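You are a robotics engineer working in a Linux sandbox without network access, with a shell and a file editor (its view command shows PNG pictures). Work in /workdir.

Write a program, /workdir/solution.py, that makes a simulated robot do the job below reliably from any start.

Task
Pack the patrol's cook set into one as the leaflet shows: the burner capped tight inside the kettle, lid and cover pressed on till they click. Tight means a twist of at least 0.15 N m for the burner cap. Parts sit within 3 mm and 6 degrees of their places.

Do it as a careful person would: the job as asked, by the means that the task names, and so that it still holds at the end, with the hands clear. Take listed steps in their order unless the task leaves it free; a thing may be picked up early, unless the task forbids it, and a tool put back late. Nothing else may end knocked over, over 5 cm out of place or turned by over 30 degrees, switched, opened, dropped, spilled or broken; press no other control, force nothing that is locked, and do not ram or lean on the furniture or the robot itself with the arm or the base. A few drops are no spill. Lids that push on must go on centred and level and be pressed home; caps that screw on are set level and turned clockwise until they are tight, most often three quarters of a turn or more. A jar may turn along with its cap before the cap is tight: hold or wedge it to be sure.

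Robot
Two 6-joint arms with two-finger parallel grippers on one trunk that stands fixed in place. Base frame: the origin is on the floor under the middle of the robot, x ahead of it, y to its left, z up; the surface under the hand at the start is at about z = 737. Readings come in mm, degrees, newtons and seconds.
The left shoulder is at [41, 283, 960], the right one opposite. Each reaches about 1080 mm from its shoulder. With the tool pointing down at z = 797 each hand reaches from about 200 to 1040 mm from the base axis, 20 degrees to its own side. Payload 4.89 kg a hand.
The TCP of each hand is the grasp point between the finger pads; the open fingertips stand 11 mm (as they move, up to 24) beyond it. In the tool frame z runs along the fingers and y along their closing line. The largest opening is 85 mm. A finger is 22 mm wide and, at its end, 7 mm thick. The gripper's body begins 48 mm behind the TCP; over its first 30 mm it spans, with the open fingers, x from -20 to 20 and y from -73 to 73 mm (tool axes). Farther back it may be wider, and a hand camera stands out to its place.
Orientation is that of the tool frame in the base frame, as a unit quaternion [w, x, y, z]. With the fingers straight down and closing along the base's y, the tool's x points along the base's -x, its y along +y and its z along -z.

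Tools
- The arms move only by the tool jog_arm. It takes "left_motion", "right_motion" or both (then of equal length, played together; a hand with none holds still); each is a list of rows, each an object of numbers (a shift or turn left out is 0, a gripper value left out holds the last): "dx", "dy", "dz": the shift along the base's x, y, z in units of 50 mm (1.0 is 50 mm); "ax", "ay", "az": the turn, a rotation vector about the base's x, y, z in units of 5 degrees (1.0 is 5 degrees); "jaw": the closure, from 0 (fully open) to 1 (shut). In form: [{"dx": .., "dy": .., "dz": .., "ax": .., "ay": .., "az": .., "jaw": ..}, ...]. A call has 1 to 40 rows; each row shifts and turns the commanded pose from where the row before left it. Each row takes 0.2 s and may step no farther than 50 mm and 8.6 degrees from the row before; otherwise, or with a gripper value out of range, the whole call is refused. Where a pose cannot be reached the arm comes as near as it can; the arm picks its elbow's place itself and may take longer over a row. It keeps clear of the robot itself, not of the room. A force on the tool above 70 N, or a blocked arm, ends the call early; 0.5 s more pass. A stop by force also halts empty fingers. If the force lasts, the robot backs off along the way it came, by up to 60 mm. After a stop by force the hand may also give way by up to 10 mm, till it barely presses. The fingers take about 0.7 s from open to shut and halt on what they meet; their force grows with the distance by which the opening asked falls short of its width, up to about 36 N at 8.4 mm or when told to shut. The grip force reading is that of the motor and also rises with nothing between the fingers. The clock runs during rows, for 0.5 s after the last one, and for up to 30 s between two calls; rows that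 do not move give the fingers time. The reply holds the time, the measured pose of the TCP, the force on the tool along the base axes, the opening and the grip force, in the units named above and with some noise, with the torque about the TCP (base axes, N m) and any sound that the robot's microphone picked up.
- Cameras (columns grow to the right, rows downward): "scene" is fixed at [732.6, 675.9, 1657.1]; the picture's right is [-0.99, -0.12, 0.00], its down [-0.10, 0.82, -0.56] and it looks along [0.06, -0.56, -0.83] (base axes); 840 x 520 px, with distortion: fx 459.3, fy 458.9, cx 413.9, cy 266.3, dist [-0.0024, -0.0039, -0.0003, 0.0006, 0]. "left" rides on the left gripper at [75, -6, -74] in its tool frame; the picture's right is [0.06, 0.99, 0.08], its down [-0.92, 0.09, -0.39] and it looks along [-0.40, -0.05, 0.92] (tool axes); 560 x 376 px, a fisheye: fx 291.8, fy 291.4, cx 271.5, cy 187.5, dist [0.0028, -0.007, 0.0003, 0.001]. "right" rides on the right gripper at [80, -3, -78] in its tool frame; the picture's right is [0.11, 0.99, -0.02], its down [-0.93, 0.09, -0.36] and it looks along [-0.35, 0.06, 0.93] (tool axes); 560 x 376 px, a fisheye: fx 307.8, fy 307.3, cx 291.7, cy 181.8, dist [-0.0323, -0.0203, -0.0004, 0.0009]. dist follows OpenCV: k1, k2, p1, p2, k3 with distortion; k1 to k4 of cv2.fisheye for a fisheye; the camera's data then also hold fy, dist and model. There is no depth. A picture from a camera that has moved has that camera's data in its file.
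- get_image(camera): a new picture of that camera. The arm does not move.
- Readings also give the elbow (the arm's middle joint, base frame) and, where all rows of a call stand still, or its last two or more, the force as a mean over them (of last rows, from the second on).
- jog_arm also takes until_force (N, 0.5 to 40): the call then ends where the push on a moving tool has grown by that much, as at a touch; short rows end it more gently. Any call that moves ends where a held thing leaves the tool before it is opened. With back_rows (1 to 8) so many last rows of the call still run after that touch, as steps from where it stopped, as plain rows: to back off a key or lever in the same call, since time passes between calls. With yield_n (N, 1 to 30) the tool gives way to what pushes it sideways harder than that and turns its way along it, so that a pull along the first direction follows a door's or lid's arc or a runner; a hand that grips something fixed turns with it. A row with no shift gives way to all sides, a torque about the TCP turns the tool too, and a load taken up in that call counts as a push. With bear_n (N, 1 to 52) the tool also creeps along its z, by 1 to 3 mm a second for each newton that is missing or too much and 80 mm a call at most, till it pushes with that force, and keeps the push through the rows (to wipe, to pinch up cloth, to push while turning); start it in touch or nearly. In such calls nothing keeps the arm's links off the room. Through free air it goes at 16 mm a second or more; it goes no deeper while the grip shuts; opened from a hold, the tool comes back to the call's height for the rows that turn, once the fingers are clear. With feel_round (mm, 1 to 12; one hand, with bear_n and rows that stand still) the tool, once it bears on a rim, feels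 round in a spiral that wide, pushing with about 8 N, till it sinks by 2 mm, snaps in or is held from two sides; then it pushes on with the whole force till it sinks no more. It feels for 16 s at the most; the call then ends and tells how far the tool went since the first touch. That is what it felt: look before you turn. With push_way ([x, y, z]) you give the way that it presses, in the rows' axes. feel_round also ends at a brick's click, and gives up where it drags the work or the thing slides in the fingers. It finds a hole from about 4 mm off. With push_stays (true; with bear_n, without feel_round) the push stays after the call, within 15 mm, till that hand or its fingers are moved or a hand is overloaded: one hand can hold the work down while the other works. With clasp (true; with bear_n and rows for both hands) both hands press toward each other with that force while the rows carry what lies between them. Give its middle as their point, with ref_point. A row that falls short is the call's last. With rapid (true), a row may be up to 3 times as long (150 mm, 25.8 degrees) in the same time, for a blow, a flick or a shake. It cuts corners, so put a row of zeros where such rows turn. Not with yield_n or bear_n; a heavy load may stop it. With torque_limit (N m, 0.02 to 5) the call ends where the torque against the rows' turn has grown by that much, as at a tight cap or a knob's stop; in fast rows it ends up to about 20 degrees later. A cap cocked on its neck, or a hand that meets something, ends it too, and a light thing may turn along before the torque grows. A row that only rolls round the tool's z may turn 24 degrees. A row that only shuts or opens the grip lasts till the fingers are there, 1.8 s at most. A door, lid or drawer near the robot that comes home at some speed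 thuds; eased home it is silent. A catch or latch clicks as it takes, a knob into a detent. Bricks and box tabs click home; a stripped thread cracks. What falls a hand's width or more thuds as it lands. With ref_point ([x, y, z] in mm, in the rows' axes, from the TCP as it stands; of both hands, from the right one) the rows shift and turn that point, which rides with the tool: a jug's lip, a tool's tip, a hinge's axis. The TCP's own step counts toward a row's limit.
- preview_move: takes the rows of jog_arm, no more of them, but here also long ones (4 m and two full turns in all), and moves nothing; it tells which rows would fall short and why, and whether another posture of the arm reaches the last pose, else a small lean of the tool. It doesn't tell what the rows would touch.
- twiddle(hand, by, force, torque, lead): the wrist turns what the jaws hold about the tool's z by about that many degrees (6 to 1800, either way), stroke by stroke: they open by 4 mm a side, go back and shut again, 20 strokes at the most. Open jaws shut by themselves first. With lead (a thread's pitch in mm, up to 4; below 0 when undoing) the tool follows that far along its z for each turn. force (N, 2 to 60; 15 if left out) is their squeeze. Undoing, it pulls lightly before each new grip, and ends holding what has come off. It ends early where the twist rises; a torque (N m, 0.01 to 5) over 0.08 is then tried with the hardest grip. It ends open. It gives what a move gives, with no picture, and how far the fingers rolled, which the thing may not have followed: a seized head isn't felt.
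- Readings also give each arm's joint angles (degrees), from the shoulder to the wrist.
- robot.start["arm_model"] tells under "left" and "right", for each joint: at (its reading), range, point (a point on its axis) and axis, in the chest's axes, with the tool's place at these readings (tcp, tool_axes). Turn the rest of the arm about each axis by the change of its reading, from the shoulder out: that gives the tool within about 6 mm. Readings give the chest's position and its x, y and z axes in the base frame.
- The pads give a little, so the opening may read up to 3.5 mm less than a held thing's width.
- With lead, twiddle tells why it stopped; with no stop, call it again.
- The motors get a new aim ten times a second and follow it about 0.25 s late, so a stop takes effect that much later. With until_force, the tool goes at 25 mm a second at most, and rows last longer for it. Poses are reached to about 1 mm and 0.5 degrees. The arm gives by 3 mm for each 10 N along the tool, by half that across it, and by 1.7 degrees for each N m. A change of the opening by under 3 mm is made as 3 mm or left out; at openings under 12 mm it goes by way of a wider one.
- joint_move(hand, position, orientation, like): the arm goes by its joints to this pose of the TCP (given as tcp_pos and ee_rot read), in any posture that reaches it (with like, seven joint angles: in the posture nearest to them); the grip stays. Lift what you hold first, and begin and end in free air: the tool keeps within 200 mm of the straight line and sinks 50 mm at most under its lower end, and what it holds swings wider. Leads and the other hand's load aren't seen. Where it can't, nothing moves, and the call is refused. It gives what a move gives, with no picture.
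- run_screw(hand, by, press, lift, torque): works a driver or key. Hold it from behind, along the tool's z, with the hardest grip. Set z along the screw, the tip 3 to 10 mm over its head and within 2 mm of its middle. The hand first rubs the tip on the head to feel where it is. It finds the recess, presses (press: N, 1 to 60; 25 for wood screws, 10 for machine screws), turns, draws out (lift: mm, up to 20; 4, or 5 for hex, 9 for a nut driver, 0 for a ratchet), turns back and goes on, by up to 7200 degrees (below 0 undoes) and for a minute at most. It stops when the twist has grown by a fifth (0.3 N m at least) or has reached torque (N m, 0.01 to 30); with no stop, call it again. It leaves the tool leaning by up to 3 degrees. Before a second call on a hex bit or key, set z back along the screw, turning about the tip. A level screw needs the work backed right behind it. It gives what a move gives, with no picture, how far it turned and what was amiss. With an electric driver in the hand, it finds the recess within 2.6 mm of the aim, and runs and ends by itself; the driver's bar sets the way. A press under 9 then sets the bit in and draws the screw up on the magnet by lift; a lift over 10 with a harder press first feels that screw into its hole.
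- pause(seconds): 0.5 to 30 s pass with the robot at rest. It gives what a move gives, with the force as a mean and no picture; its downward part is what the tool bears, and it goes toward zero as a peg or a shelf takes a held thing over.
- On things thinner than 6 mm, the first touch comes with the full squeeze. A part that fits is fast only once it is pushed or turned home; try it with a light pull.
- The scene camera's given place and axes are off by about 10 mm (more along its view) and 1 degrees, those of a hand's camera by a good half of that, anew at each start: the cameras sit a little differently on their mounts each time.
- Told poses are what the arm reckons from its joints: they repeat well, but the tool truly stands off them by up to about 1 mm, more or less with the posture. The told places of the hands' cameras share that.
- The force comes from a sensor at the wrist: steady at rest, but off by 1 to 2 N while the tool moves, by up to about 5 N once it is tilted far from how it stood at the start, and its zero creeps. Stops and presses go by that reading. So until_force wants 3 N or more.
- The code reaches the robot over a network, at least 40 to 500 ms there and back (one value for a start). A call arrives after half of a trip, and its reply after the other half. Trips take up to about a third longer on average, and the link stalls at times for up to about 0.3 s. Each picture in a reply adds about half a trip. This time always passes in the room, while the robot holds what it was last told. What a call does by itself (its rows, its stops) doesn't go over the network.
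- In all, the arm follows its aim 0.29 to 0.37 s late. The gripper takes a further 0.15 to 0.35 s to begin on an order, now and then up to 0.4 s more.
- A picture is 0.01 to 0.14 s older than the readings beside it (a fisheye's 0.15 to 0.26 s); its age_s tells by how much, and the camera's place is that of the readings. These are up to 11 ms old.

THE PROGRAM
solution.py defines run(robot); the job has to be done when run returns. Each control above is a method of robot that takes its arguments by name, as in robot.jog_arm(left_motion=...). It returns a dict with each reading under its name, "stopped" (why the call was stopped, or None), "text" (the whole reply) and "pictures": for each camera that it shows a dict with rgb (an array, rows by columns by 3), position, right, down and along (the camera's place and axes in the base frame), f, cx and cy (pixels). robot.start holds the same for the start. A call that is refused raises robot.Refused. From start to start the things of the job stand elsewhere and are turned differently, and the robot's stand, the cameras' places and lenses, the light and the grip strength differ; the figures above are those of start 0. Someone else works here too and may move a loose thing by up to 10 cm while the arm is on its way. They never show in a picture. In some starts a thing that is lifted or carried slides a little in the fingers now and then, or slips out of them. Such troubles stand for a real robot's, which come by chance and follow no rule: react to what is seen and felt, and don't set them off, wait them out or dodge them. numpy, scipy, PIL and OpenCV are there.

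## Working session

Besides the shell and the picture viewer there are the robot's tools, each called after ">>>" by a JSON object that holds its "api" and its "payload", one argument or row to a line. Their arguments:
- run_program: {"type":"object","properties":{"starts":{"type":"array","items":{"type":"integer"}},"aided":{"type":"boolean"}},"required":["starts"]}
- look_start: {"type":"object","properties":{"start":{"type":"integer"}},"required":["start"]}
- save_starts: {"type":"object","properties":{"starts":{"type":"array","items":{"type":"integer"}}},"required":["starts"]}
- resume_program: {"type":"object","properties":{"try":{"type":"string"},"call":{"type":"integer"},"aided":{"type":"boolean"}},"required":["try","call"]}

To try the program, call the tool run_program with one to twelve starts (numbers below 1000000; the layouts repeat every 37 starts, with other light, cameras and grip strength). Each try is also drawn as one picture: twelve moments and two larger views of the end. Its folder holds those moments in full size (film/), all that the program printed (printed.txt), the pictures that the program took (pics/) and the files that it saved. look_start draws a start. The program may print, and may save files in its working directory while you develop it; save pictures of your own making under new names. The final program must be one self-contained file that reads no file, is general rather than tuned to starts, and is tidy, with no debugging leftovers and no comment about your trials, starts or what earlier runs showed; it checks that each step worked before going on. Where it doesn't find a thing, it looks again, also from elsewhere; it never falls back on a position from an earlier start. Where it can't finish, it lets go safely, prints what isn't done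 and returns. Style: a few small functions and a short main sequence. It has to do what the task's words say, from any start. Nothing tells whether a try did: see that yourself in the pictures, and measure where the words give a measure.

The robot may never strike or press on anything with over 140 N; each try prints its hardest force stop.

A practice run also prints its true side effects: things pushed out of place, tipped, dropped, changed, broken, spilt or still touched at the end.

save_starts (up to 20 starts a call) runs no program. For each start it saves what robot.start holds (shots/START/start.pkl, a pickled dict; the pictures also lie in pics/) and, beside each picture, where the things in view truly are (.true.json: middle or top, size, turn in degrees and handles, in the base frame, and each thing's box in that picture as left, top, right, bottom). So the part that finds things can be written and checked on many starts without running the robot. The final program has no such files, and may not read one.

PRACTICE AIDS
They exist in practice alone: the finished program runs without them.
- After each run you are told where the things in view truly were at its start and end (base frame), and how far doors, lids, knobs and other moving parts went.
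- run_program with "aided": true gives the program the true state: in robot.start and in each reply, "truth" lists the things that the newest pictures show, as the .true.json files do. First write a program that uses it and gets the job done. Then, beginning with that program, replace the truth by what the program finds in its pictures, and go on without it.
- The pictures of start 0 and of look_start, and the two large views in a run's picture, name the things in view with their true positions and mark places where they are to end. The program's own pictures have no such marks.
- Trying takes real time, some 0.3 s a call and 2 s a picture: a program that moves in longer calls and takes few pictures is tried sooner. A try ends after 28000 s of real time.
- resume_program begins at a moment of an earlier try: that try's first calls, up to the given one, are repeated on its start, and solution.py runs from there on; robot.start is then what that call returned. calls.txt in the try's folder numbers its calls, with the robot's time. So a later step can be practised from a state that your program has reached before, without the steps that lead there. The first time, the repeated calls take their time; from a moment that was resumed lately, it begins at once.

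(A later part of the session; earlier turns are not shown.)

>>> {"api": "run_program", "payload": {
  "starts": [134,135,136,137,138,139,140],
  "aided": true
}}

```text
start 134: the program ran to its end; ended at 1313 s after 580 calls; force stops 0; side effects: none; picture: runs/026_start134/film.png
truly, at the start (base frame, mm): cooker stand middle [785.0, -247.0, 770.0], turned -95.0 degrees; large billy middle [666.0, -31.0, 772.0], turned 168.0 degrees; medium billy middle [578.0, -551.0, 774.0], turned -104.0 degrees; small billy middle [626.0, -392.0, 776.0], turned -108.0 degrees; camp kettle middle [806.0, -466.0, 776.0], turned 55.0 degrees; spirit burner middle [637.0, -249.0, 758.0], turned 20.0 degrees; flame ring middle [734.0, 77.0, 754.0], turned 77.0 degrees; simmer ring middle [575.0, -201.0, 752.0], turned -172.0 degrees; burner cap middle [708.0, 167.0, 756.0], turned 138.0 degrees; camp kettle lid middle [924.0, 124.0, 757.0], turned 3.0 degrees; cooker cover middle [852.0, -18.0, 784.0], turned -87.0 degrees
truly, at the end (base frame, mm): cooker stand middle [661.0, -87.0, 770.0], turned -80.0 degrees; large billy middle [661.0, -87.0, 776.0], turned 154.0 degrees; medium billy middle [661.0, -86.0, 782.0], turned -59.0 degrees; small billy middle [661.0, -86.0, 788.0], turned -81.0 degrees; camp kettle middle [661.0, -88.0, 792.0], turned 85.0 degrees; camp kettle lid middle [661.0, -88.0, 828.0], turned -17.0 degrees; cooker cover middle [661.0, -87.0, 827.0], turned -88.0 degrees
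242s #86 large billy: it came to rest 20 mm off its height; trying again
312s #115 large billy: it came to rest 19 mm off its height; trying again
485s #200 large billy: the large billy was not where it had been; trying again
END calls 580 pictures 136 time 1312 cpu 65

start 135: the program ran to its end; ended at 1105 s after 512 calls; force stops 0; side effects: none; picture: runs/026_start135/film.png
truly, at the start (base frame, mm): cooker stand middle [831.0, -174.0, 770.0], turned 78.0 degrees; large billy middle [703.0, -355.0, 772.0], turned -91.0 degrees; medium billy middle [863.0, -400.0, 774.0], turned 68.0 degrees; small billy middle [679.0, -9.0, 776.0], turned -105.0 degrees; camp kettle middle [643.0, -618.0, 776.0], turned 178.0 degrees; spirit burner middle [760.0, 291.0, 758.0], turned -86.0 degrees; flame ring middle [727.0, 172.0, 754.0], turned -51.0 degrees; simmer ring middle [638.0, -154.0, 752.0], turned 29.0 degrees; burner cap middle [741.0, 386.0, 755.0], turned 134.0 degrees; camp kettle lid middle [923.0, 283.0, 757.0], turned -33.0 degrees; cooker cover middle [852.0, 61.0, 783.0], turned -91.0 degrees
truly, at the end (base frame, mm): cooker stand middle [661.0, -170.0, 770.0], turned 80.0 degrees; large billy middle [661.0, -171.0, 776.0], turned -74.0 degrees; cooker cover middle [661.0, -170.0, 825.0], turned -110.0 degrees
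448s #203 kettle: stopped in row 5 (right hand): the held thing left the tool; the commanded pose is now the measured one; trying again
507s #235 kettle: the kettle was not where it had been; trying again
END calls 512 pictures 127 time 1104 cpu 55

start 136: the program ran to its end; ended at 1031 s after 488 calls; force stops 0; side effects: none; picture: runs/026_start136/film.png
truly, at the start (base frame, mm): cooker stand middle [847.0, -17.0, 754.0], turned -97.0 degrees; large billy middle [889.0, -250.0, 755.0], turned -90.0 degrees; medium billy middle [708.0, -244.0, 757.0], turned -131.0 degrees; small billy middle [720.0, 156.0, 759.0], turned 19.0 degrees; camp kettle middle [747.0, -507.0, 759.0], turned 99.0 degrees; spirit burner middle [874.0, 441.0, 742.0], turned -117.0 degrees; flame ring middle [790.0, 251.0, 739.0], turned 35.0 degrees; simmer ring middle [701.0, 265.0, 737.0], turned -58.0 degrees; burner cap middle [669.0, -57.0, 740.0], turned 81.0 degrees; camp kettle lid middle [978.0, 364.0, 741.0], turned -98.0 degrees; cooker cover middle [934.0, 194.0, 766.0], turned -76.0 degrees
truly, at the end (base frame, mm): cooker stand middle [794.0, -6.0, 754.0], turned -94.0 degrees; large billy middle [795.0, -6.0, 759.0], turned -72.0 degrees; cooker cover middle [794.0, -6.0, 807.0], turned -90.0 degrees
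END calls 488 pictures 117 time 1031 cpu 44

start 137: the program ran to its end; ended at 840 s after 340 calls; force stops 0; side effects: none; picture: runs/026_start137/film.png
truly, at the start (base frame, mm): cooker stand middle [901.0, -235.0, 762.0], turned -81.0 degrees; large billy middle [740.0, -51.0, 764.0], turned -101.0 degrees; medium billy middle [868.0, -473.0, 766.0], turned -87.0 degrees; small billy middle [1001.0, -42.0, 767.0], turned 67.0 degrees; camp kettle middle [717.0, -435.0, 767.0], turned 31.0 degrees; spirit burner middle [764.0, -322.0, 750.0], turned 170.0 degrees; flame ring middle [761.0, 176.0, 746.0], turned 1.0 degrees; simmer ring middle [856.0, 116.0, 744.0], turned 109.0 degrees; burner cap middle [745.0, -244.0, 747.0], turned 174.0 degrees; camp kettle lid middle [949.0, 222.0, 749.0], turned 140.0 degrees; cooker cover middle [678.0, -682.0, 775.0], turned -95.0 degrees
truly, at the end (base frame, mm): cooker stand middle [901.0, -235.0, 762.0], turned -81.0 degrees; large billy middle [742.0, -56.0, 764.0], turned -102.0 degrees; medium billy middle [868.0, -473.0, 766.0], turned -87.0 degrees; small billy middle [1001.0, -42.0, 767.0], turned 67.0 degrees; camp kettle middle [717.0, -435.0, 767.0], turned 31.0 degrees; spirit burner middle [764.0, -322.0, 750.0], turned 170.0 degrees; flame ring middle [761.0, 176.0, 746.0], turned 2.0 degrees; simmer ring middle [856.0, 116.0, 744.0], turned 109.0 degrees; burner cap middle [745.0, -244.0, 747.0], turned 174.0 degrees; camp kettle lid middle [949.0, 222.0, 749.0], turned 140.0 degrees; cooker cover middle [678.0, -682.0, 775.0], turned -95.0 degrees
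238s #88 large billy: it came to rest 18 mm off its height; trying again
304s #116 large billy: it came to rest 17 mm off its height; trying again
374s #147 large billy: it came to rest 18 mm off its height; trying again
440s #175 large billy: it came to rest 17 mm off its height; trying again
514s #209 large billy: it came to rest 17 mm off its height; trying again
583s #237 large billy: it came to rest 15 mm off its height; trying again
642s #261 large billy: it came to rest 17 mm off its height; trying again
704s #287 large billy: it came to rest 18 mm off its height; trying again
766s #313 large billy: it came to rest 18 mm off its height; trying again
826s #335 large billy: it came to rest 18 mm off its height; trying again
831s #337 Stopped: the large billy would not go to its place. Not packed: large billy, medium billy, small billy, kettle, burner, flame ring, cap, simmer ring, lid, cover.
END calls 340 pictures 72 time 840 cpu 44

start 138: the program ran to its end; ended at 901 s after 423 calls; force stops 0; side effects: none; picture: runs/026_start138/film.png
truly, at the start (base frame, mm): cooker stand middle [807.0, -33.0, 767.0], turned -76.0 degrees; large billy middle [850.0, 177.0, 769.0], turned 173.0 degrees; medium billy middle [885.0, -283.0, 771.0], turned -168.0 degrees; small billy middle [669.0, -433.0, 773.0], turned 173.0 degrees; camp kettle middle [677.0, -221.0, 773.0], turned -2.0 degrees; spirit burner middle [661.0, 447.0, 756.0], turned -143.0 degrees; flame ring middle [679.0, -62.0, 752.0], turned -132.0 degrees; simmer ring middle [607.0, -76.0, 750.0], turned -110.0 degrees; burner cap middle [675.0, 342.0, 753.0], turned 79.0 degrees; camp kettle lid middle [958.0, 348.0, 754.0], turned 180.0 degrees; cooker cover middle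 [670.0, 188.0, 780.0], turned -94.0 degrees
truly, at the end (base frame, mm): cooker stand middle [796.0, -5.0, 767.0], turned -75.0 degrees; large billy middle [796.0, -4.0, 773.0], turned 159.0 degrees; cooker cover middle [796.0, -5.0, 822.0], turned -106.0 degrees
END calls 423 pictures 108 time 901 cpu 44

start 139: the program ran to its end; ended at 1281 s after 508 calls; force stops 0; side effects: none; picture: runs/026_start139/film.png
truly, at the start (base frame, mm): cooker stand middle [784.0, 28.0, 761.0], turned -84.0 degrees; large billy middle [974.0, -241.0, 763.0], turned 96.0 degrees; medium billy middle [690.0, 224.0, 765.0], turned 104.0 degrees; small billy middle [762.0, -190.0, 767.0], turned -14.0 degrees; camp kettle middle [873.0, 279.0, 767.0], turned -159.0 degrees; spirit burner middle [706.0, 381.0, 750.0], turned 5.0 degrees; flame ring middle [645.0, -27.0, 746.0], turned -105.0 degrees; simmer ring middle [743.0, 476.0, 744.0], turned 116.0 degrees; burner cap middle [638.0, 96.0, 747.0], turned 146.0 degrees; camp kettle lid middle [918.0, 485.0, 748.0], turned 128.0 degrees; cooker cover middle [766.0, -421.0, 775.0], turned -107.0 degrees
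truly, at the end (base frame, mm): cooker stand middle [784.0, 28.0, 761.0], turned -84.0 degrees; large billy middle [785.0, 27.0, 767.0], turned 118.0 degrees; medium billy middle [785.0, 28.0, 773.0], turned 90.0 degrees; small billy middle [784.0, 28.0, 779.0], turned -1.0 degrees; camp kettle middle [784.0, 27.0, 782.0], turned -180.0 degrees; camp kettle lid middle [784.0, 27.0, 818.0], turned 96.0 degrees; cooker cover middle [784.0, 28.0, 817.0], turned -73.0 degrees
200s #64 large billy: it has moved; trying again
270s #96 large billy: the large billy was not where it had been; trying again
939s #359 simmer ring: stopped in row 15 (left hand): the held thing left the tool; the commanded pose is now the measured one; trying again
1002s #390 simmer ring: the simmer ring was not where it had been; trying again
END calls 508 pictures 136 time 1281 cpu 73

start 140: the program ran to its end; ended at 1195 s after 542 calls; force stops 0; side effects: none; picture: runs/026_start140/film.png
truly, at the start (base frame, mm): cooker stand middle [888.0, 60.0, 760.0], turned 163.0 degrees; large billy middle [712.0, -350.0, 762.0], turned -72.0 degrees; medium billy middle [915.0, -349.0, 764.0], turned 75.0 degrees; small billy middle [848.0, -109.0, 766.0], turned -82.0 degrees; camp kettle middle [683.0, 237.0, 766.0], turned -72.0 degrees; spirit burner middle [650.0, 347.0, 748.0], turned -179.0 degrees; flame ring middle [723.0, 384.0, 744.0], turned 119.0 degrees; simmer ring middle [638.0, 590.0, 742.0], turned 139.0 degrees; burner cap middle [713.0, 65.0, 746.0], turned -107.0 degrees; camp kettle lid middle [925.0, 534.0, 747.0], turned 6.0 degrees; cooker cover middle [898.0, 325.0, 774.0], turned -103.0 degrees
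truly, at the end (base frame, mm): cooker stand middle [737.0, 40.0, 760.0], turned 160.0 degrees; large billy middle [736.0, 39.0, 766.0], turned -41.0 degrees; cooker cover middle [737.0, 40.0, 817.0], turned -125.0 degrees
890s #391 lid: it has moved; trying again
948s #422 lid: the lid was not where it had been; trying again
END calls 542 pictures 133 time 1195 cpu 48
```

```bash
cd /workdir && ls && cat main.py
```

```text
__pycache__
cal0.pkl
cal1.pkl
dev.py
ds.py
ed.py
exp
geo.pkl
hist.py
main.py
mont.py
pics
runs
sh.sh
shots
solution.py
start0
summ.py
t_area.py
t_burn.py
t_cap.py
t_col.py
t_crop.py
t_det.py
t_find.py
t_geo.py
t_geo2.py
t_geo3.py
t_hand.py
t_leaf.py
t_loc.py
t_mid.py
t_noise.py
t_plan.py
t_scr.py
t_slide.py
t_stack.py
t_stand.py
t_turn.py
t_wall.py
tab.py
tab2.py
tr.sh
truth.py
v
vis0.py
vis1.py
"""Packs the cook set: nests the pots, caps the burner in the kettle, presses lid and cover on.

Every part is round, so the hand cameras find it by its circular edges.
Units are mm, degrees and newtons. A pose is [x, y, z, yaw, pitch, roll] of the TCP;
with all angles zero the fingers point straight down and the camera is on the robot's side.
"""
from collections import namedtuple
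from copy import copy
from dataclasses import dataclass, replace

import cv2
import numpy as np
from scipy.ndimage import maximum_filter1d
from scipy.signal import fftconvolve
from scipy.spatial import ConvexHull
from scipy.spatial.transform import Rotation

DOWN = Rotation.from_quat([0, 1, 0, 0])
UP = np.array([0, 0, 1, 0, 0, 0.])
REACH = 804       # longest usable stretch from shoulder to wrist
SEEN = .25        # match score from which a part counts as found
CENTRED = 1.1     # a part farther than this from its place is set again
GREEN, BRASS, GREY, ANY = (-1.25, 1, 0), (0, 1, -1.25), (0, -1, 1.3), (0, 0, 0)


class Trouble(Exception):
    """A step did not turn out as it should, and may be tried again."""


class Hopeless(Exception):
    """The job cannot be finished."""


@dataclass(eq=False)
class Part:
    name: str
    host: str        # the part that it is centred on
    radius: float
    height: float
    seat: float      # height of its foot over the table when it is set in its place
    wall: float      # radius of the wall to pinch; 0 for a grip across the middle
    width: float     # its thickness between the fingers
    depth: float     # how far the fingertips reach below its top to pack it ...
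    deep: float      # ... and to move it about on the table
    tint: tuple      # weights of red, green and blue whose sum its colour makes positive
    rings: list      # edges as (radius, height, 1 if brighter outside, -1 if darker, else 0)
    drop: float = 0  # height from which it slides home where the fingers have no room to follow
    foot: np.ndarray = None   # where the middle of its underside was last seen

    def resize(self, factor):
        for size in ('radius', 'height', 'seat', 'wall', 'width', 'depth', 'deep'):
            setattr(self, size, getattr(self, size) * factor)
        self.rings = [(r * factor, h * factor, sign) for r, h, sign in self.rings]

    @property
    def rims(self):
        """The edges that neither its wall nor its contents can hide."""
        return [ring for ring in self.rings if ring[1] > 8]


def cook_set():
    """The parts at their nominal size, in the leaflet's order."""
    return [
        Part('stand', '', 82.8, 48, 0, 80.8, 3, 16, 16, GREEN,
             [(82.6, 47.2, 0), (80.8, 48.1, 1), (79, 5.6, -1)]),
        Part('large billy', 'stand', 77, 51.9, 3.85, 75, 3, 12.5, 16, GREY,
             [(77, 52, -1), (75.2, 51.1, 1), (73.1, 5.3, -1)], drop=7),
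        Part('medium billy', 'stand', 71.3, 55.9, 7.7, 69, 3, 12.5, 16, GREY,
             [(71.2, 56, -1), (69.5, 55, 1), (67.3, 5.3, -1)], drop=7),
        Part('small billy', 'stand', 65.5, 59.6, 11.55, 63.1, 3, 12.5, 16, GREY,
             [(65.4, 59.6, -1), (63.7, 58.6, 1), (61.5, 5.3, -1)], drop=7),
        Part('kettle', 'stand', 59.7, 59.6, 15.4, 44.9, 3, 8, 9, GREY,
             [(44.6, 60.6, 1), (47, 60.8, -1), (25.9, 5.2, -1)]),
        Part('burner', 'kettle', 24, 25, 19.25, 0, 41, 7, 7.5, BRASS,
             [(18.1, 25.9, 1), (19.8, 26.4, -1), (24.1, 18.8, 0)]),
        Part('flame ring', 'burner', 16.4, 17.4, 34.7, 0, 31.2, 6.5, 13, GREY,
             [(10.3, 18.5, 1), (15.7, 18.4, -1)]),
        Part('cap', 'burner', 24, 19.6, 39.9, 0, 47.7, 8, 15, GREY,
             [(22.5, 20.3, -1), (23.9, 19, 1)]),
        Part('simmer ring', 'cap', 28, 13.5, 45.5, 0, 56, 6.5, 10, BRASS,
             [(11.3, 14.6, 1), (27.2, 14.4, 0)], drop=7.5),
        Part('lid', 'kettle', 47.6, 22.1, 70.5, 0, 20.6, 11, 11, GREY,
             [(10.6, 21.7, 1), (47.8, 9.2, 0)]),
        Part('cover', 'stand', 86.4, 74.6, 43.5, 0, 30.5, 19, 19, GREEN,
             [(14.9, 75, 0), (81.3, 53.5, 0)]),
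    ]


# ---------------------------------------------------------------- geometry

def unit(angle):
    return np.array([np.cos(np.radians(angle)), np.sin(np.radians(angle))])


def apart(a, b):
    """Horizontal distance."""
    return np.linalg.norm(a[..., :2] - b[..., :2], axis=-1)


def grid_between(low, high, step):
    return np.moveaxis(np.mgrid[low[0]:high[0]:step, low[1]:high[1]:step], 0, -1)


def attitude(pose):
    return Rotation.from_euler('ZYX', pose[-3:], degrees=True) * DOWN


def angles(rotation, near_yaw):
    yaw, pitch, roll = (rotation * DOWN.inv()).as_euler('ZYX', degrees=True)
    return near_yaw + (yaw - near_yaw + 180) % 360 - 180, pitch, roll


def row_between(start, end):
    turn = (attitude(end) * attitude(start).inv()).as_rotvec(degrees=True)
    return dict(zip(('dx', 'dy', 'dz', 'ax', 'ay', 'az'), np.r_[(end - start)[:3] / 50, turn / 5].tolist()))


def outline(rings):
    """Points round each ring, from the middle of the part's foot."""
    circle = unit(np.arange(0, 360, 6)).T
    return np.array([np.c_[r * circle, np.full(len(circle), h)] for r, h, _ in rings])


def fingertip(gap):
    """How far the fingertips stand beyond the TCP at this opening."""
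    return np.interp(gap, [0, 26, 40, 51, 65, 75, 85], [23.5, 23.3, 21.9, 20, 17, 14.3, 10.8])


# ---------------------------------------------------------------- seeing

class View:
    """A picture of a hand's fisheye camera; `error` is the turn and shift of its mount."""

    def __init__(self, picture, error):
        self.picture, self.error = picture, error
        self.position = np.array(picture['position'])
        self.axes = np.array([picture[axis] for axis in ('right', 'down', 'along')])
        self.centre = np.array([picture['cx'], picture['cy']])
        self.image = cv2.GaussianBlur(np.float32(picture['rgb']), (0, 0), .6)

    def filtered(self, tint):
        """The same view, showing only how strong this colour is: grey edges vanish in it."""
        view = copy(self)
        view.image = np.dstack([self.image @ np.float32(np.sign(tint))] * 3)
        return view

    def project(self, points, error=None):
        error = self.error if error is None else error
        axes = Rotation.from_rotvec(error[:3], degrees=True).as_matrix() @ self.axes
        rays = (points - self.position) @ axes.T + error[3:]
        across = np.hypot(rays[..., :1], rays[..., 1:2]) + 1e-9
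        theta = np.arctan2(across, rays[..., 2:])
        theta *= np.polyval([*self.picture['dist'][::-1], 1], np.minimum(theta, 1.2) ** 2)
        return rays[..., :2] * theta / across * [self.picture['f'], self.picture['fy']] + self.centre

    def shows(self, pixels):
        inside = ((pixels > 2) & (pixels < np.array(self.image.shape[1::-1]) - 3)).all(-1)
        return inside & (apart(pixels, self.centre) < .95 * self.picture['f'])

    def sample(self, pixels):
        return cv2.remap(self.image, np.float32(pixels), None, cv2.INTER_CUBIC,
                         borderMode=cv2.BORDER_REPLICATE)

    def from_above(self, grid, z):
        """Colours, edges (complex, of length below 1) and coverage of a level plane."""
        pixels = self.project(np.dstack([grid, np.full(grid.shape[:2], z)]))
        covered = self.shows(pixels) & (apart(grid, self.position) < 330 + .5 * (self.position[2] - z))
        colours = cv2.GaussianBlur(self.sample(pixels), (0, 0), .7)
        slope = np.gradient(colours, axis=0) + 1j * np.gradient(colours, axis=1)
        return colours, slope * (covered / np.sqrt((abs(slope) ** 2).sum(2) + 25))[..., None], covered

    def edges_near(self, pixels, normals, signs, blur):
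        """For each pixel, the distance along its normal to an edge, and that edge's clearness."""
        steps = np.linspace(-2.5, 2.5, int(10 * blur) | 1) * blur
        lines = pixels[:, None] + normals[:, None] * steps[:, None]
        beside = normals[:, None, ::-1] * [1, -1]
        slope = np.gradient(np.mean([self.sample(lines + k * beside) for k in (-1, 0, 1)], 0), steps, axis=1)
        energy = (slope ** 2).sum(2) * (slope.sum(2) * signs[:, None] >= 0) * np.exp(-.5 * (steps / blur) ** 2)
        return energy ** 2 @ steps / ((energy ** 2).sum(1) + 1e-9), energy.max(1) / (energy.max(1) + 30)


def ring_kernel(radius, order):
    """Averages round a circle, turning each value back by `order` times its direction."""
    span = np.arange(-int(radius) - 3, int(radius) + 4)
    offsets = -(span[:, None] + 1j * span)
    weights = np.exp(-(abs(offsets) - radius) ** 2 / .7)
    return weights / weights.sum() * np.exp(-1j * order * np.angle(offsets))


def match(views, part, grid, slack=1):
    """How well, from 0 to 1, the views show the part standing at each grid point."""
    def round_circle(field, radius, order=0):
        return fftconvolve(field, ring_kernel(radius / (grid[1, 0, 0] - grid[0, 0, 0]), order), 'same').real

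    total = coverage = 0
    for view in views:
        score = 0
        for radius, height, sign in part.rings:
            colours, edges, covered = view.from_above(grid, part.foot[2] + height)
            edge = round_circle((edges ** 2).sum(2), radius, 2)
            if sign:
                edge = (edge + sign * round_circle(edges.sum(2) / 3 ** .5, radius, 1)) / 2
            score = score + edge / len(part.rings)
        tint = round_circle(covered * (colours @ part.tint) / (colours.mean(2) + 20), .82 * radius)
        total = total + cv2.dilate(score + 3 * np.minimum(tint, 0), np.ones((slack, slack)))
        coverage = coverage + round_circle(covered, radius)
    return total / np.maximum(coverage + .2, 1)


def fit(views, rings, pixels_of, guess, spread, blurs):
    """Adjusts the parameters of pixels_of(view, parameters) till the rings lie on edges."""
    signs, spread = np.array(rings)[:, 2:], np.array(spread)
    change = np.zeros(len(guess))
    for blur in blurs:
        normal_matrix, pull = np.eye(len(guess)) * blur ** 2, -change * blur ** 2
        for view in views:
            now = guess + spread * change
            pixels = pixels_of(view, now)
            shown = view.shows(pixels)
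            if not shown.any():
                continue
            normals = (np.roll(pixels, -1, 1) - np.roll(pixels, 1, 1))[shown][:, ::-1] * [-1, 1]
            normals /= np.linalg.norm(normals, axis=1, keepdims=True)
            misses, clearness = view.edges_near(pixels[shown], normals, (signs * shown)[shown], blur)
            slopes = np.array([((pixels_of(view, now + nudge) - pixels)[shown] * normals).sum(1) * 1e3
                               for nudge in np.diag(spread) * 1e-3])
            weighted = slopes * clearness / (1 + (2 * misses / blur) ** 2)
            normal_matrix += weighted @ slopes.T
            pull += weighted @ misses
        change += np.linalg.solve(normal_matrix, pull)
    return guess + spread * change


def locate(view, part, span):
    """Where the view shows the part, within span of its last place, and how well."""
    border = span + part.radius + 5
    grid = grid_between(part.foot - border, part.foot + border, 1.)
    score = np.where(apart(grid, part.foot) < span, match([view], part, grid), -1)
    guess = np.r_[grid.reshape(-1, 2)[score.argmax()], part.foot[2]]
    foot = fit([view], part.rings, lambda _, foot: view.project(outline(part.rings) + foot),
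               guess, [5, 5, 1], (2, 1.5, 1.5, 1, 1, 1))
    return foot[:2], score.max()


# ---------------------------------------------------------------- moving

class Arm:
    def __init__(self, robot, side):
        self.robot, self.side, self.reply = robot, side, robot.start
        self.sign = 1 if side == 'left' else -1
        self.base = np.add(robot.start['arm_model'][side]['point'][0], robot.start['chest position'])
        self.aim = self.pose   # the commanded pose, from which the next rows start
        self.heard = ''
        camera, to_tool = robot.start['pictures'][side], attitude(self.aim).inv()
        self.camera_place = to_tool.apply(camera['position'] - self.aim[:3])
        self.sight_behind = np.degrees(camera['cy'] / camera['fy'] + np.arcsin(to_tool.apply(camera['along'])[0]))
        self.camera_error = np.zeros(6)

    def read(self, name):
        return self.reply[f'{self.side}_{name}']

    @property
    def pose(self):
        position = np.array(self.read('tcp_pos'))
        rotation = Rotation.from_quat(np.roll(self.read('ee_rot'), -1))
        return np.r_[position, angles(rotation, self.heading(position))]

    def heading(self, point):
        """Direction of the arm's plane with the hand over this point: the middle of its yaws."""
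        x, y = point[:2] - self.base[:2]
        return np.degrees(np.arctan2(y, x) + self.sign * np.arcsin(133 / np.hypot(x, y)))

    def stretch(self, pose):
        """Distance from the shoulder to the first wrist joint in this pose."""
        along = attitude(pose).apply([0, 0, 1])
        wrist = pose[:3] - 242 * along
        normal = np.r_[unit(self.heading(wrist) + 90), 0]
        link = np.cross(along, normal)
        span = wrist - 100 * link / np.linalg.norm(link) - self.base
        return np.linalg.norm(span - normal * (span @ normal))

    def within_reach(self, pose):
        pose = np.array(pose, float)
        while self.stretch(pose) > REACH + 3:
            pose[:2] -= 2 * unit(self.heading(pose))
        return pose

    def play(self, poses, step=40, gap=None, rest=2, **limits):
        """Goes through the poses, setting the opening on the way; returns why it stopped, if it did."""
        way = [self.aim]
        for start, end in zip([self.aim, *poses], poses):
            count = int(max(np.linalg.norm((end - start)[:3]) / step, abs(end - start)[3:].sum() / min(step, 8))) + 1
            way += [self.within_reach(pose) for pose in np.linspace(start, end, count + 1)[1:]]
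        rows = [row_between(a, b) for a, b in zip(way, way[1:])] + [{'dx': 0} for _ in range(rest)]
        if gap is not None:
            rows[0]['jaw'] = float(max(1 - gap / 85, 0))
        for first in range(0, len(rows), 40):
            self.reply = self.robot.jog_arm(**{f'{self.side}_motion': rows[first:first + 40]}, **limits)
            self.heard += str(self.reply.get('heard') or '')
            if self.reply['stopped'] or 'out of reach' in self.reply['text']:
                self.aim = self.pose
                return self.reply['stopped'] or 'out of reach'
        miss = self.pose - way[-1]
        pushing = miss[2] > 1 and self.read('ft_force')[2] > 2
        self.aim = way[-1] + (.5 * miss if poses and not pushing else 0)
< truncated lines 355-607 >
...()

    def confirm(self, arm, *parts):
        """Measures places from close above the first part; it is trouble if one has moved."""
        view = self.close_view(arm, parts[0])
        for part in parts:
            if part in self.stack and part.tint != GREY:
                silhouette = replace(part, rings=[(*max(part.rings)[:2], -1)], tint=ANY)
                place, score = locate(view.filtered(part.tint), silhouette, 8)
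            else:
                place, score = locate(view, self.visible(part), 8)
            if score < (SEEN / 2 if self.holds(part) else SEEN):
                self.look_round()
                raise Trouble(f'the {part.name} was not where it had been')
            self.note(part, place)


# ---------------------------------------------------------------- handling

def clearance(bench, grasp, foot):
    """Least distance of the open fingers, the gripper and its camera from the other parts."""
    half, tip = grasp.part.width / 2 + 8, fingertip(grasp.part.width)
    sections = [(0, 11, half + 7), (20, 12, half + 13), (38, 14, half + 17), (48, 19, half + 32),
                (62, 20, 72), (95, 38, 30)]
    hull = [[x * deep, y * wide, tip - up] for up, deep, wide in sections for x in (-1, 0, 1) for y in (-1, 1)]
    hull += [[x, y, -55] for x in (65, 100) for y in (-22, 22)]
    pose, others = grasp.pose(foot), bench.standing(but=[grasp.part])
    points = (attitude(pose).apply(hull) + pose[:3])[:, None]
    others = others[apart(others, foot) > 15]
    return np.maximum(apart(points, others) - others[:, 2], points[..., 2] - others[:, 3]).min(initial=99)


def choose_grasp(bench, part, depth, twist):
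    """The most upright grasp that a hand reaches, clear of the neighbours and near this twist."""
    lifted = np.r_[part.foot[:2], bench.z + 95]
    if part.wall and bench.holds(part):
        depth -= part.drop
    for lean in (0, 10, 18, 26, 34, 42):
        grasps = [Grasp(arm, part, part.deep if lean else depth, turn, side, lean)
                  for arm in bench.arms for turn in range(-160, 161, 10) for side in (-1, 1)
                  if not lean or abs(turn) > 120]
        gaps = {grasp: clearance(bench, grasp, part.foot) for grasp in grasps if grasp.reaches(lifted)}
        if max(gaps.values(), default=0) > 2:
            return max((grasp for grasp in gaps if gaps[grasp] > 2),
                       key=lambda grasp: 6 * min(gaps[grasp], 14) - .5 * abs(grasp.twist - twist)
                       - .3 * max(grasp.arm.stretch(grasp.pose(lifted)), 600)
                       - 200 * (bench.holds(part) and grasp.arm is not bench.working))
    raise Trouble(f'no hand can get at the {part.name}')


def grip(bench, grasp):
    """Takes hold of the part, after a last look at whether it still stands there."""
    arm, part = grasp.arm, grasp.part
    pose = grasp.pose(part.foot)
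    above = pose + (grasp.depth + 7) * UP
    bench.go(arm, above, gap=max(part.width + (4.5 if bench.holds(part) else 13), 13))
    arm.settle(above)
    if not bench.holds(part):
        place, score = locate(arm.look(), part, 12)
        if score < SEEN / 2 or apart(place, part.foot) > 3.5:
            raise Trouble('it has moved')
    if arm.feel(pose, slowly=1) > 2:
        raise Trouble('the fingers met something')
    arm.settle(pose)
    arm.open_to(0)
    if not grasp.holds():
        raise Trouble('the fingers did not close on it')


def route(bench, grasp, start, end, margin):
    """Places for the held part's foot: low over the bare table, and round the others or else over them."""
    def heights(points):
        gaps = np.maximum(bench.room(points, but=[part]) - part.radius - margin, 0)
        tops = bench.standing(but=[part])[:, 3] - gaps * (1 - grasp.lean / 60)
        sag = .45 * part.wall
        return tops.max(-1, initial=bench.z) + margin + sag

    part, vias = grasp.part, bench.spots(grasp.part.radius)
    vias = np.vstack([start, vias[apart(vias, grasp.arm.base) < 850]])
    cost = sum(apart(vias, place) * (heights(np.linspace(vias, place, 12)).mean(0) - bench.z + 20)
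               for place in (start, end))
    via = vias[cost.argmin()]
    way = np.vstack([np.linspace(a, b, int(apart(a, b) / 20) + 2) for a, b in ((start, via), (via, end))])
    return np.c_[way, maximum_filter1d(heights(way), 3)]


def carry(bench, grasp, foot, margin=15):
    """Carries the held part to where it is about to enter its place."""
    arm, start = grasp.arm, grasp.foot()
    way = route(bench, grasp, start[:2], foot[:2], margin)
    twists = np.linspace(arm.aim[3] - arm.heading(start), grasp.twist, len(way))
    poses = [grasp._replace(twist=twist).pose(place) for twist, place in zip(twists, way)]
    if grasp.part.radius < 40:
        poses.append(grasp.pose(foot) + (margin + 4) * UP)
    arm.move(*poses, step=24)


def lower(grasp, foot, misjudged, drop=0):
    """Lowers the held part to foot, allowing for a slide, and feeling round for the way in."""
    arm, part = grasp.arm, grasp.part
    slide = grasp.seen_slide() - misjudged
    if np.linalg.norm(slide * [1, 1, 0, part.radius / 57, part.radius / 57]) < 1.6:
        slide *= UP[:5]
    slide[2] = max(slide[2], 0)
    pose = grasp.pose(foot, slide)
    for aside in [(0, 0), *1.2 * unit(np.arange(0, 360, 60)).T, *2.4 * unit(np.arange(30, 360, 45)).T]:
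        if not grasp.holds():
            raise Trouble('it slipped out')
        aim = pose + np.r_[aside, 0, 0, 0, 0]
        arm.settle(aim + UP * (arm.aim[2] - aim[2]))
        arm.feel(aim + (drop or -5) * UP)
        height = arm.pose[2] - pose[2] - drop
        if -4 < height < 2:
            if part.wall:
                swing = .19 * drop * grasp.side * unit(aim[3] + 90)   # a pot that is let go lands nearer the hand
                arm.settle(aim + np.r_[-swing, height + drop + .3, 0, 0, 0])
            return
        if not 0 < height < 14:
            break
        arm.move(arm.aim + 5 * UP)
    raise Trouble(f'it came to rest {height:.0f} mm off its height')


def let_go(arm, rise):
    """Opens a little and draws the fingers off, then narrows them so that they catch nothing."""
    arm.open_to(max(arm.read('finger_gap') + 4.5, 13))
    arm.play([arm.aim + rise * UP], step=4)
    if arm.read('finger_gap') > 45:
        arm.open_to(40)


def transfer(bench, grasp, foot, drop=0):
    """Picks the part up and sets it down at foot; if that fails, puts it back where it was."""
    arm, part = grasp.arm, grasp.part
    lifted = np.r_[foot[:2], bench.z + 95]
    turned = [grasp._replace(twist=twist) for twist in range(-160, 161, 10)]
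    placing = min(turned, key=lambda other: abs(other.twist - grasp.twist) + .5 * abs(other.twist)
                  - 1e4 * other.reaches(lifted) - 40 * min(clearance(bench, other, foot), 8))
    grip(bench, grasp)
    misjudged = grasp.seen_slide()
    try:
        carry(bench, placing, foot)
        lower(placing, foot, misjudged, drop)
        part.foot = foot
    except Trouble:
        arm.open_to(0)
        if grasp.holds():
            carry(bench, grasp, part.foot, margin=35)
            lower(grasp, part.foot, misjudged)
        elif apart(arm.pose, placing.pose(foot)) < 15:
            part.foot = foot
        raise
    let_go(arm, grasp.depth + 3)


def nudge(bench, grasp, shift):
    """Lifts a packed part a hair and sets it down shifted."""
    grip(bench, grasp)
    grasp.arm.settle(grasp.pose(grasp.part.foot + np.r_[shift, .7]))
    let_go(grasp.arm, grasp.depth + 3)
    bench.note(grasp.part, grasp.part.foot[:2] + shift)


def persist(bench, part, step):
    """Repeats step(twist), with the hand turned otherwise each time, till it reports success."""
    for twist in (0, 40, -40, 80, -80, 20, -20, 60, -60, 0):
        try:
            if step(twist):
                return
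        except Trouble as trouble:
            print(f'{part.name}: {trouble}; trying again')
            let_go(bench.working, 22)
    raise Hopeless(f'the {part.name} would not go to its place')


def free_spot(bench, part, arm, keep_clear):
    """A roomy place near the part that this arm reaches, off the place meant for the stand."""
    spots = bench.spots(max(part.radius, 45))
    gap = np.minimum(bench.room(spots, but=[part]).min(1), apart(spots, keep_clear) - 85) - part.radius
    beyond_reach = np.maximum(abs(apart(spots, arm.base) - 650) - 200, 0)
    best = (apart(spots, part.foot) + 8 * np.maximum(45 - gap, 0) + 1e4 * (gap < 10) + 30 * beyond_reach).argmin()
    if gap[best] < 10:
        raise Hopeless(f'there is no room to set the {part.name} down')
    return np.r_[spots[best], bench.z]


def relocate(bench, part, spot_for):
    """Moves a part across the table, to spot_for(arm)."""
    def step(twist):
        grasp = choose_grasp(bench, part, part.deep, twist)
        bench.confirm(grasp.arm, part)
        transfer(bench, grasp, spot_for(grasp.arm))
        return True

    persist(bench, part, step)


def bring_stand_near(bench):
    """Sees to it that both hands reach the stand, moving what is in its way."""
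    stand, *others = bench.parts.values()
    spots = np.vstack([stand.foot[:2], bench.spots(stand.radius)])
    gaps = bench.room(spots, but=[stand]) - stand.radius
    far = np.max([apart(spots, arm.base) for arm in bench.arms], 0)
    cost = ((gaps < 12) @ [100 + part.radius for part in others] + 1.5 * np.clip(35 - gaps, 0, 23).sum(1)
            + np.maximum(far - 820, 0) + 50 * np.maximum(far - 865, 0) + .1 * apart(spots, stand.foot))
    cost[1:] += 60
    if best := cost.argmin():
        for part in np.array(others)[gaps[best] < 12]:
            relocate(bench, part, lambda arm: free_spot(bench, part, arm, spots[best]))
        relocate(bench, stand, lambda arm: np.r_[spots[best], bench.z])


# ---------------------------------------------------------------- packing

def lay_fingers_on(bench, part, twist=0):
    """Sets the fingertips on the part's top; returns how far the part stands above its seat."""
    arm, gap = bench.working, part.width - 24 if part.width > 35 else 0
    bench.confirm(arm, part)
    top = bench.z + part.seat + part.height
    pose = np.r_[part.foot[:2], top + fingertip(gap), arm.heading(part.foot) + twist, 0, 0]
    bench.go(arm, pose + 14 * UP, gap)
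    arm.settle(pose + 14 * UP)
    height = arm.feel(pose - 9 * UP, slowly=16) - 9
    part.foot[2] = bench.z + part.seat + height
    return height


def lift_off(arm):
    arm.push(0)
    arm.play([arm.aim + 8 * UP], step=4)


def drag(bench, shift, force):
    """Slides the topmost packed part under the fingertips; with a firm push the pots come half way along."""
    arm, part = bench.working, bench.stack[-1]
    lay_fingers_on(bench, part)
    arm.push(arm.read('ft_force')[2] + force)
    arm.play([arm.aim + np.r_[shift, 0, 0, 0, 0]], step=1)
    lift_off(arm)
    bench.note(part, part.foot[:2] + shift)


def sits_home(bench, part):
    """Whether a part that came down by its own weight has sunk into its seat."""
    if part.wall or not bench.holds(part):
        return False
    height = lay_fingers_on(bench, part)
    lift_off(bench.working)
    return abs(height) < 2


def screw_tight(bench, cap):
    """Turns the cap clockwise under the fingertips; their push keeps the burner from turning along."""
    def resists(force, torque, angle, step):
        heights.append(lay_fingers_on(bench, cap, twist=angle / 2))
        arm.push(force)
        stopped = arm.play([arm.aim - [0, 0, angle / 180, angle, 0, 0]], step, rest=0, torque_limit=torque)
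        lift_off(arm)
        return 'torque' in str(stopped)

    arm, heights = bench.working, []
    for force, torque in ((52, .26), (52, .21), (58, .21), (63, .19)):
        any(resists(22, .07, 319, 8) for _ in range(3))
        if resists(force, torque, 79, 4) and heights[-1] < heights[0] - 2:
            return
    raise Hopeless('the cap would not screw down tight')


def press_home(bench, lid):
    """Presses on the knob, harder and harder, till it clicks."""
    def clicked():
        return any(sound in arm.heard for arm in bench.arms for sound in ('snap', 'click'))

    lay_fingers_on(bench, lid)
    for force in range(10, 61, 5):
        bench.working.push(force)
        if clicked():
            break
    lift_off(bench.working)
    if not clicked():
        raise Trouble('it did not click')


def pack(bench, name, fasten=None):
    """Brings the part to the middle of its host, and fastens it if it is of that kind."""
    def step(twist):
        if not sits_home(bench, part):
            grasp = choose_grasp(bench, part, part.depth, twist)
            if grasp.lean:
                return relocate(bench, part, lambda arm: free_spot(bench, part, arm, host.foot))
            if not bench.holds(part):
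                bench.confirm(grasp.arm, host)
            bench.confirm(grasp.arm, part)
            transfer(bench, grasp, np.r_[host.foot[:2], bench.z + part.seat], part.drop)
            if part.drop and not part.wall:
                return sits_home(bench, part)
        if fasten:
            fasten(bench, part)
        bench.confirm(bench.working, part)
        return True

    part = bench.parts[name]
    host = bench.parts[part.host]
    for arm in bench.arms:
        arm.heard = ''
    persist(bench, part, step)
    bench.stack.append(part)


def centre(bench, name, host='stand'):
    """Checks that a packed part sits in the middle of the host, and shifts it there if it doesn't."""
    def step(twist):
        bench.confirm(bench.working, bench.parts[host], part)
        shift = (bench.parts[host].foot - part.foot)[:2]
        if np.linalg.norm(shift) < next(allowances):
            return True
        if part is not bench.stack[-1]:
            drag(bench, 1.8 * shift, force=30)
        elif host == 'kettle':
            drag(bench, shift, force=2)
        else:
            nudge(bench, choose_grasp(bench, part, part.depth, twist), shift)

    part, allowances = bench.parts[name], iter(np.linspace(CENTRED, 2.8, 10))
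    persist(bench, part, step)


def run(robot):
    bench = Bench(robot)
    try:
        bench.survey()
        bring_stand_near(bench)
        for name in ('large billy', 'medium billy', 'small billy', 'kettle'):
            pack(bench, name)
            centre(bench, name)
        pack(bench, 'burner')
        pack(bench, 'flame ring')
        pack(bench, 'cap', screw_tight)
        centre(bench, 'small billy')
        centre(bench, 'cap', 'kettle')
        pack(bench, 'simmer ring')
        centre(bench, 'simmer ring', 'kettle')
        pack(bench, 'lid', press_home)
        centre(bench, 'small billy')
        centre(bench, 'lid')
        pack(bench, 'cover', press_home)
    except (Trouble, Hopeless, robot.Refused) as reason:
        left = [name for name, part in bench.parts.items() if part not in bench.stack]
        print(f'Stopped: {reason}. Not packed: {", ".join(left)}.')
        let_go(bench.working, 22)
    bench.park()
```

```bash
cd /workdir && cat tr.sh; cat dev.py; cat exp/harness.py; ls runs | tail -20
```

```text
#!/bin/bash
# tr.sh run from to
awk -v a="#$2 " -v b="#$3 " 'index($0,a){p=1} p{print} index($0,b){exit}' runs/$1/trace.txt | sed 's/^ *//' | grep -vE '^(> close_view|< close_view|< confirm|< let_go|< carry|. lift_off)' | cut -c1-${4:-175}
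"""Development harness: runs a program file with logging."""
import importlib.util, json, time, traceback, functools, inspect, shutil
import numpy as np
np.set_printoptions(precision=2,suppress=True,linewidth=200)
FULL={'cooker stand':'stand','camp kettle':'kettle','spirit burner':'burner','burner cap':'cap','camp kettle lid':'lid','cooker cover':'cover','cook set leaflet':'leaflet'}
def load(path):
    shutil.copy(path,'main_used.py')
    spec=importlib.util.spec_from_file_location('prog','main_used.py'); m=importlib.util.module_from_spec(spec)
    import sys; sys.modules['prog']=m; spec.loader.exec_module(m); return m
class Proxy:
    def __init__(s,robot):
        s.r=robot; s.start=robot.start; s.Refused=robot.Refused; s.n=0; s.t=robot.start.get('time',0); s.T={}; s.depth=0; s.pics=[]; s.moves=[]
        s.f=open('trace.txt','w',buffering=1); s.take(robot.start); s.last=robot.start; s.ctx=[]
    def take(s,g):
        seen={FULL.get(t['name'],t['name']):t for t in g.get('truth') or []}; s.T.update(seen); return seen
    def log(s,*a): print('  '*s.depth+' '.join(str(x) for x in a),file=s.f)
    def jog_arm(s,**k):
        s.n+=1; side='left' if 'left_motion' in k else 'right'; rows=k[side+'_motion']
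        g=s.r.jog_arm(**k); s.t=g['time']; s.last=g
        s.moves.append(dict(call=s.n,side=side,rows=[[r.get(a,0) for a in('dx','dy','dz','ax','ay','az')] for r in rows],tcp=g[side+'_tcp_pos'],rot=g[side+'_ee_rot'],gap=g[side+'_finger_gap'],stopped=g['stopped']))
        tot=np.sum([[r.get(a,0) for a in('dx','dy','dz','ax','ay','az')] for r in rows],0)*[50,50,50,5,5,5]
        jaw=[round(85*(1-r['jaw']),1) for r in rows if 'jaw' in r]
        s.log(f'#{s.n} {s.t:.1f}s',side[0].upper()+('R' if len([1 for a in k if 'motion' in a])>1 else ''),len(rows),tot.round(1).tolist(),jaw or '',{a:b for a,b in k.items() if 'motion' not in a} or '','->',g[side+'_tcp_pos'],'F',g[side+'_ft_force'],'Tz',g[side+'_torque'][2],'gap',g[side+'_finger_gap'],('STOP '+g['stopped'][:90]) if g['stopped'] else '',('HEARD '+str(g.get('heard'))) if g.get('heard') else '')
        return g
    def get_image(s,camera):
        s.n+=1; g=s.r.get_image(camera=camera); seen=s.take(g)
        s.pics.append(dict(call=s.n,side=camera,ctx=list(s.ctx),truth=dict(s.T),seen=list(seen),tcp=s.last.get(camera+'_tcp_pos'),rot=s.last.get(camera+'_ee_rot'),gap=s.last.get(camera+'_finger_gap'),cal=s.bench and dict(z=s.bench.z,scale=s.bench.parts['stand'].radius/82.8,err=s.bench.arms[camera=='right'].camera_error.tolist(),feet={n:p.foot.tolist() for n,p in s.bench.parts.items()})))
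        s.log(f'#{s.n} picture {len(s.pics)}',camera); return g
    def __getattr__(s,name):
        f=getattr(s.r,name)
        def call(**k):
            s.n+=1; g=f(**k); s.log(f'#{s.n}',name,k,g.get('stopped'),g.get('heard')); return g
        return call
def brief(x):
    n=type(x).__name__
    if n=='Part': return f'<{x.name} {np.round(x.foot,1).tolist()}>'
    if n=='Arm': return x.side
    if n in('Bench','View','function'): return ''
    if n=='Grasp': return 'Grasp('+','.join(brief(v) for v in x)+')'
    if isinstance(x,np.ndarray): return str(x.round(2).tolist()) if x.size<10 and x.dtype!=object else f'arr{x.shape}'
    if isinstance(x,(float,np.floating)): return f'{x:.2f}'
    if isinstance(x,(list,tuple)): return '['+','.join(filter(None,(v.name if type(v).__name__=='Part' else brief(v) for v in x)))+']'
    return str(x)
def trace(px,owner,name,after=None):
    if not hasattr(owner,name): return
    f=getattr(owner,name)
    @functools.wraps(f)
    def g(*a,**k):
        head=name+'('+', '.join(filter(None,[brief(x) for x in a]+[f'{p}={brief(v)}' for p,v in k.items()]))+')'
        px.log('>',head); px.depth+=1; px.ctx.append(head); t=time.process_time()
        try: r=f(*a,**k)
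        except BaseException as e:
            px.depth-=1; px.ctx.pop(); px.log('<!',name,type(e).__name__,e); raise
        px.depth-=1; px.ctx.pop(); px.log('<',name,brief(r) if r is not None else '',after(r,*a,**k) if after else '')
        return r
    setattr(owner,name,g)
def attach(robot,path='/workdir/main.py'):
    m=load(path); px=Proxy(robot); px.bench=None
    def err(part,xy):
        t=px.T.get(part.name); return '' if t is None else f'ERR {np.round(xy[:2]-np.array(t["centre"][:2]),1).tolist()} tilt {t["tilt"]} z {t["foot_top_z"]}'
    def state(r,b,*a,**k):
        px.bench=b
        return f'z {b.z:.1f} scale {b.parts["stand"].radius/82.8:.4f} cam {[x.camera_error.round(2).tolist() for x in b.arms]}'+''.join('\n'+'  '*(px.depth+2)+brief(p)+' '+err(p,p.foot) for p in b.parts.values())
    def stack(r,b,part,*a,**k):
        s0=px.T.get('stand')
        out='STACK '+' '.join(f'{p.name.split()[0]}{np.round(p.foot[:2]-b.stack[0].foot[:2],1).tolist()}' for p in b.stack[1:])
        if s0: out+='\n'+'  '*px.depth+'  TRUE  '+' '.join(f'{p.name.split()[0]}{(np.array(px.T[p.name]["centre"][:2])-s0["centre"][:2]).tolist()}' for p in b.stack[1:] if p.name in px.T)
        return out
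    trace(px,m,'locate',lambda r,v,part,*a,**k: err(part,r[0]))
    for n in('calibrate','look_round'): trace(px,m.Bench,n,state)
    for n in('find','touch_table','survey','confirm','close_view','park'): trace(px,m.Bench,n) if n!='park' else None
    trace(px,m.Bench,'outline_areas',lambda r,b,*a: np.savez('area.npz',*b.areas) or '')
    trace(px,m.Grasp,'seen_slide',lambda r,g,*a,**k: (lambda t: f'true {t["centre"]} tilt {t["tilt"]} z {t["foot_top_z"]}' if t else '')(px.T.get(g.part.name)))
    trace(px,m,'pack',stack); trace(px,m,'centre',stack)
    skip={'locate','pack','centre','row_between','run','unit','apart','grid_between','attitude','angles','outline','fingertip','ring_kernel','match','fit','cook_set','clearance','route'}
    for n,f in list(vars(m).items()):
        if inspect.isfunction(f) and f.__module__=='prog' and n not in skip: trace(px,m,n)
    for k,f in getattr(m,'FASTENERS',{}).items(): m.FASTENERS[k]=getattr(m,f.__name__)
    m.print=lambda *a: (px.log('PRINT',*a),print(f'{px.t:.0f}s #{px.n}',*a))
    return m,px
def run(robot,path='/workdir/main.py',body=None):
    m,px=attach(robot,path); t=time.process_time()
    try: (body or (lambda m,px: m.run(px)))(m,px)
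    except BaseException:
        px.log(traceback.format_exc()); print(traceback.format_exc()[-900:])
    json.dump(px.pics,open('log.json','w')); json.dump(px.moves,open('moves.json','w'))
    print(f'END calls {px.n} pictures {len(px.pics)} time {px.t:.0f} cpu {time.process_time()-t:.0f}')
def restore(m,px,run,call,packed):
    L=json.load(open(f'/workdir/runs/{run}/log.json')); L=[l for l in L if l['call']<=call and l['cal']]
    b=m.Bench(px); c=L[-1]['cal']; b.z=c['z']; b.areas=list(np.load(f'/workdir/runs/{run}/area.npz').values()); px.bench=b
    for n,p in b.parts.items(): p.resize(c['scale']); p.foot=np.array(c['feet'][n])
    for a in b.arms: a.camera_error[:]=[l for l in L if l['side']==a.side][-1]['cal']['err']
    b.working=b.arms[L[-1]['side']=='right']; b.stack=list(b.parts.values())[:packed]
    return b
def show(m,px,b,names):
    b.confirm(b.working,b.stack[0],*[b.parts[n] for n in names]); s=b.stack[0].foot[:2]; T=px.T
    print('seen',' '.join(f'{n[:2]}{(b.parts[n].foot[:2]-s).round(1)}' for n in names),'| true',' '.join(f"{p.name[:2]}{(np.array(T[p.name]['centre'][:2])-T['stand']['centre'][:2]).astype(int)}" for p in b.stack[1:]))
import sys
sys.path.insert(0,'/workdir')
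import dev
def run(robot): dev.run(robot)
023_start116
024_start125
024_start126
024_start127
024_start128
024_start129
024_start130
025_start127
025_start130
025_start131
025_start132
025_start133
025_start134
026_start134
026_start135
026_start136
026_start137
026_start138
026_start139
026_start140
```

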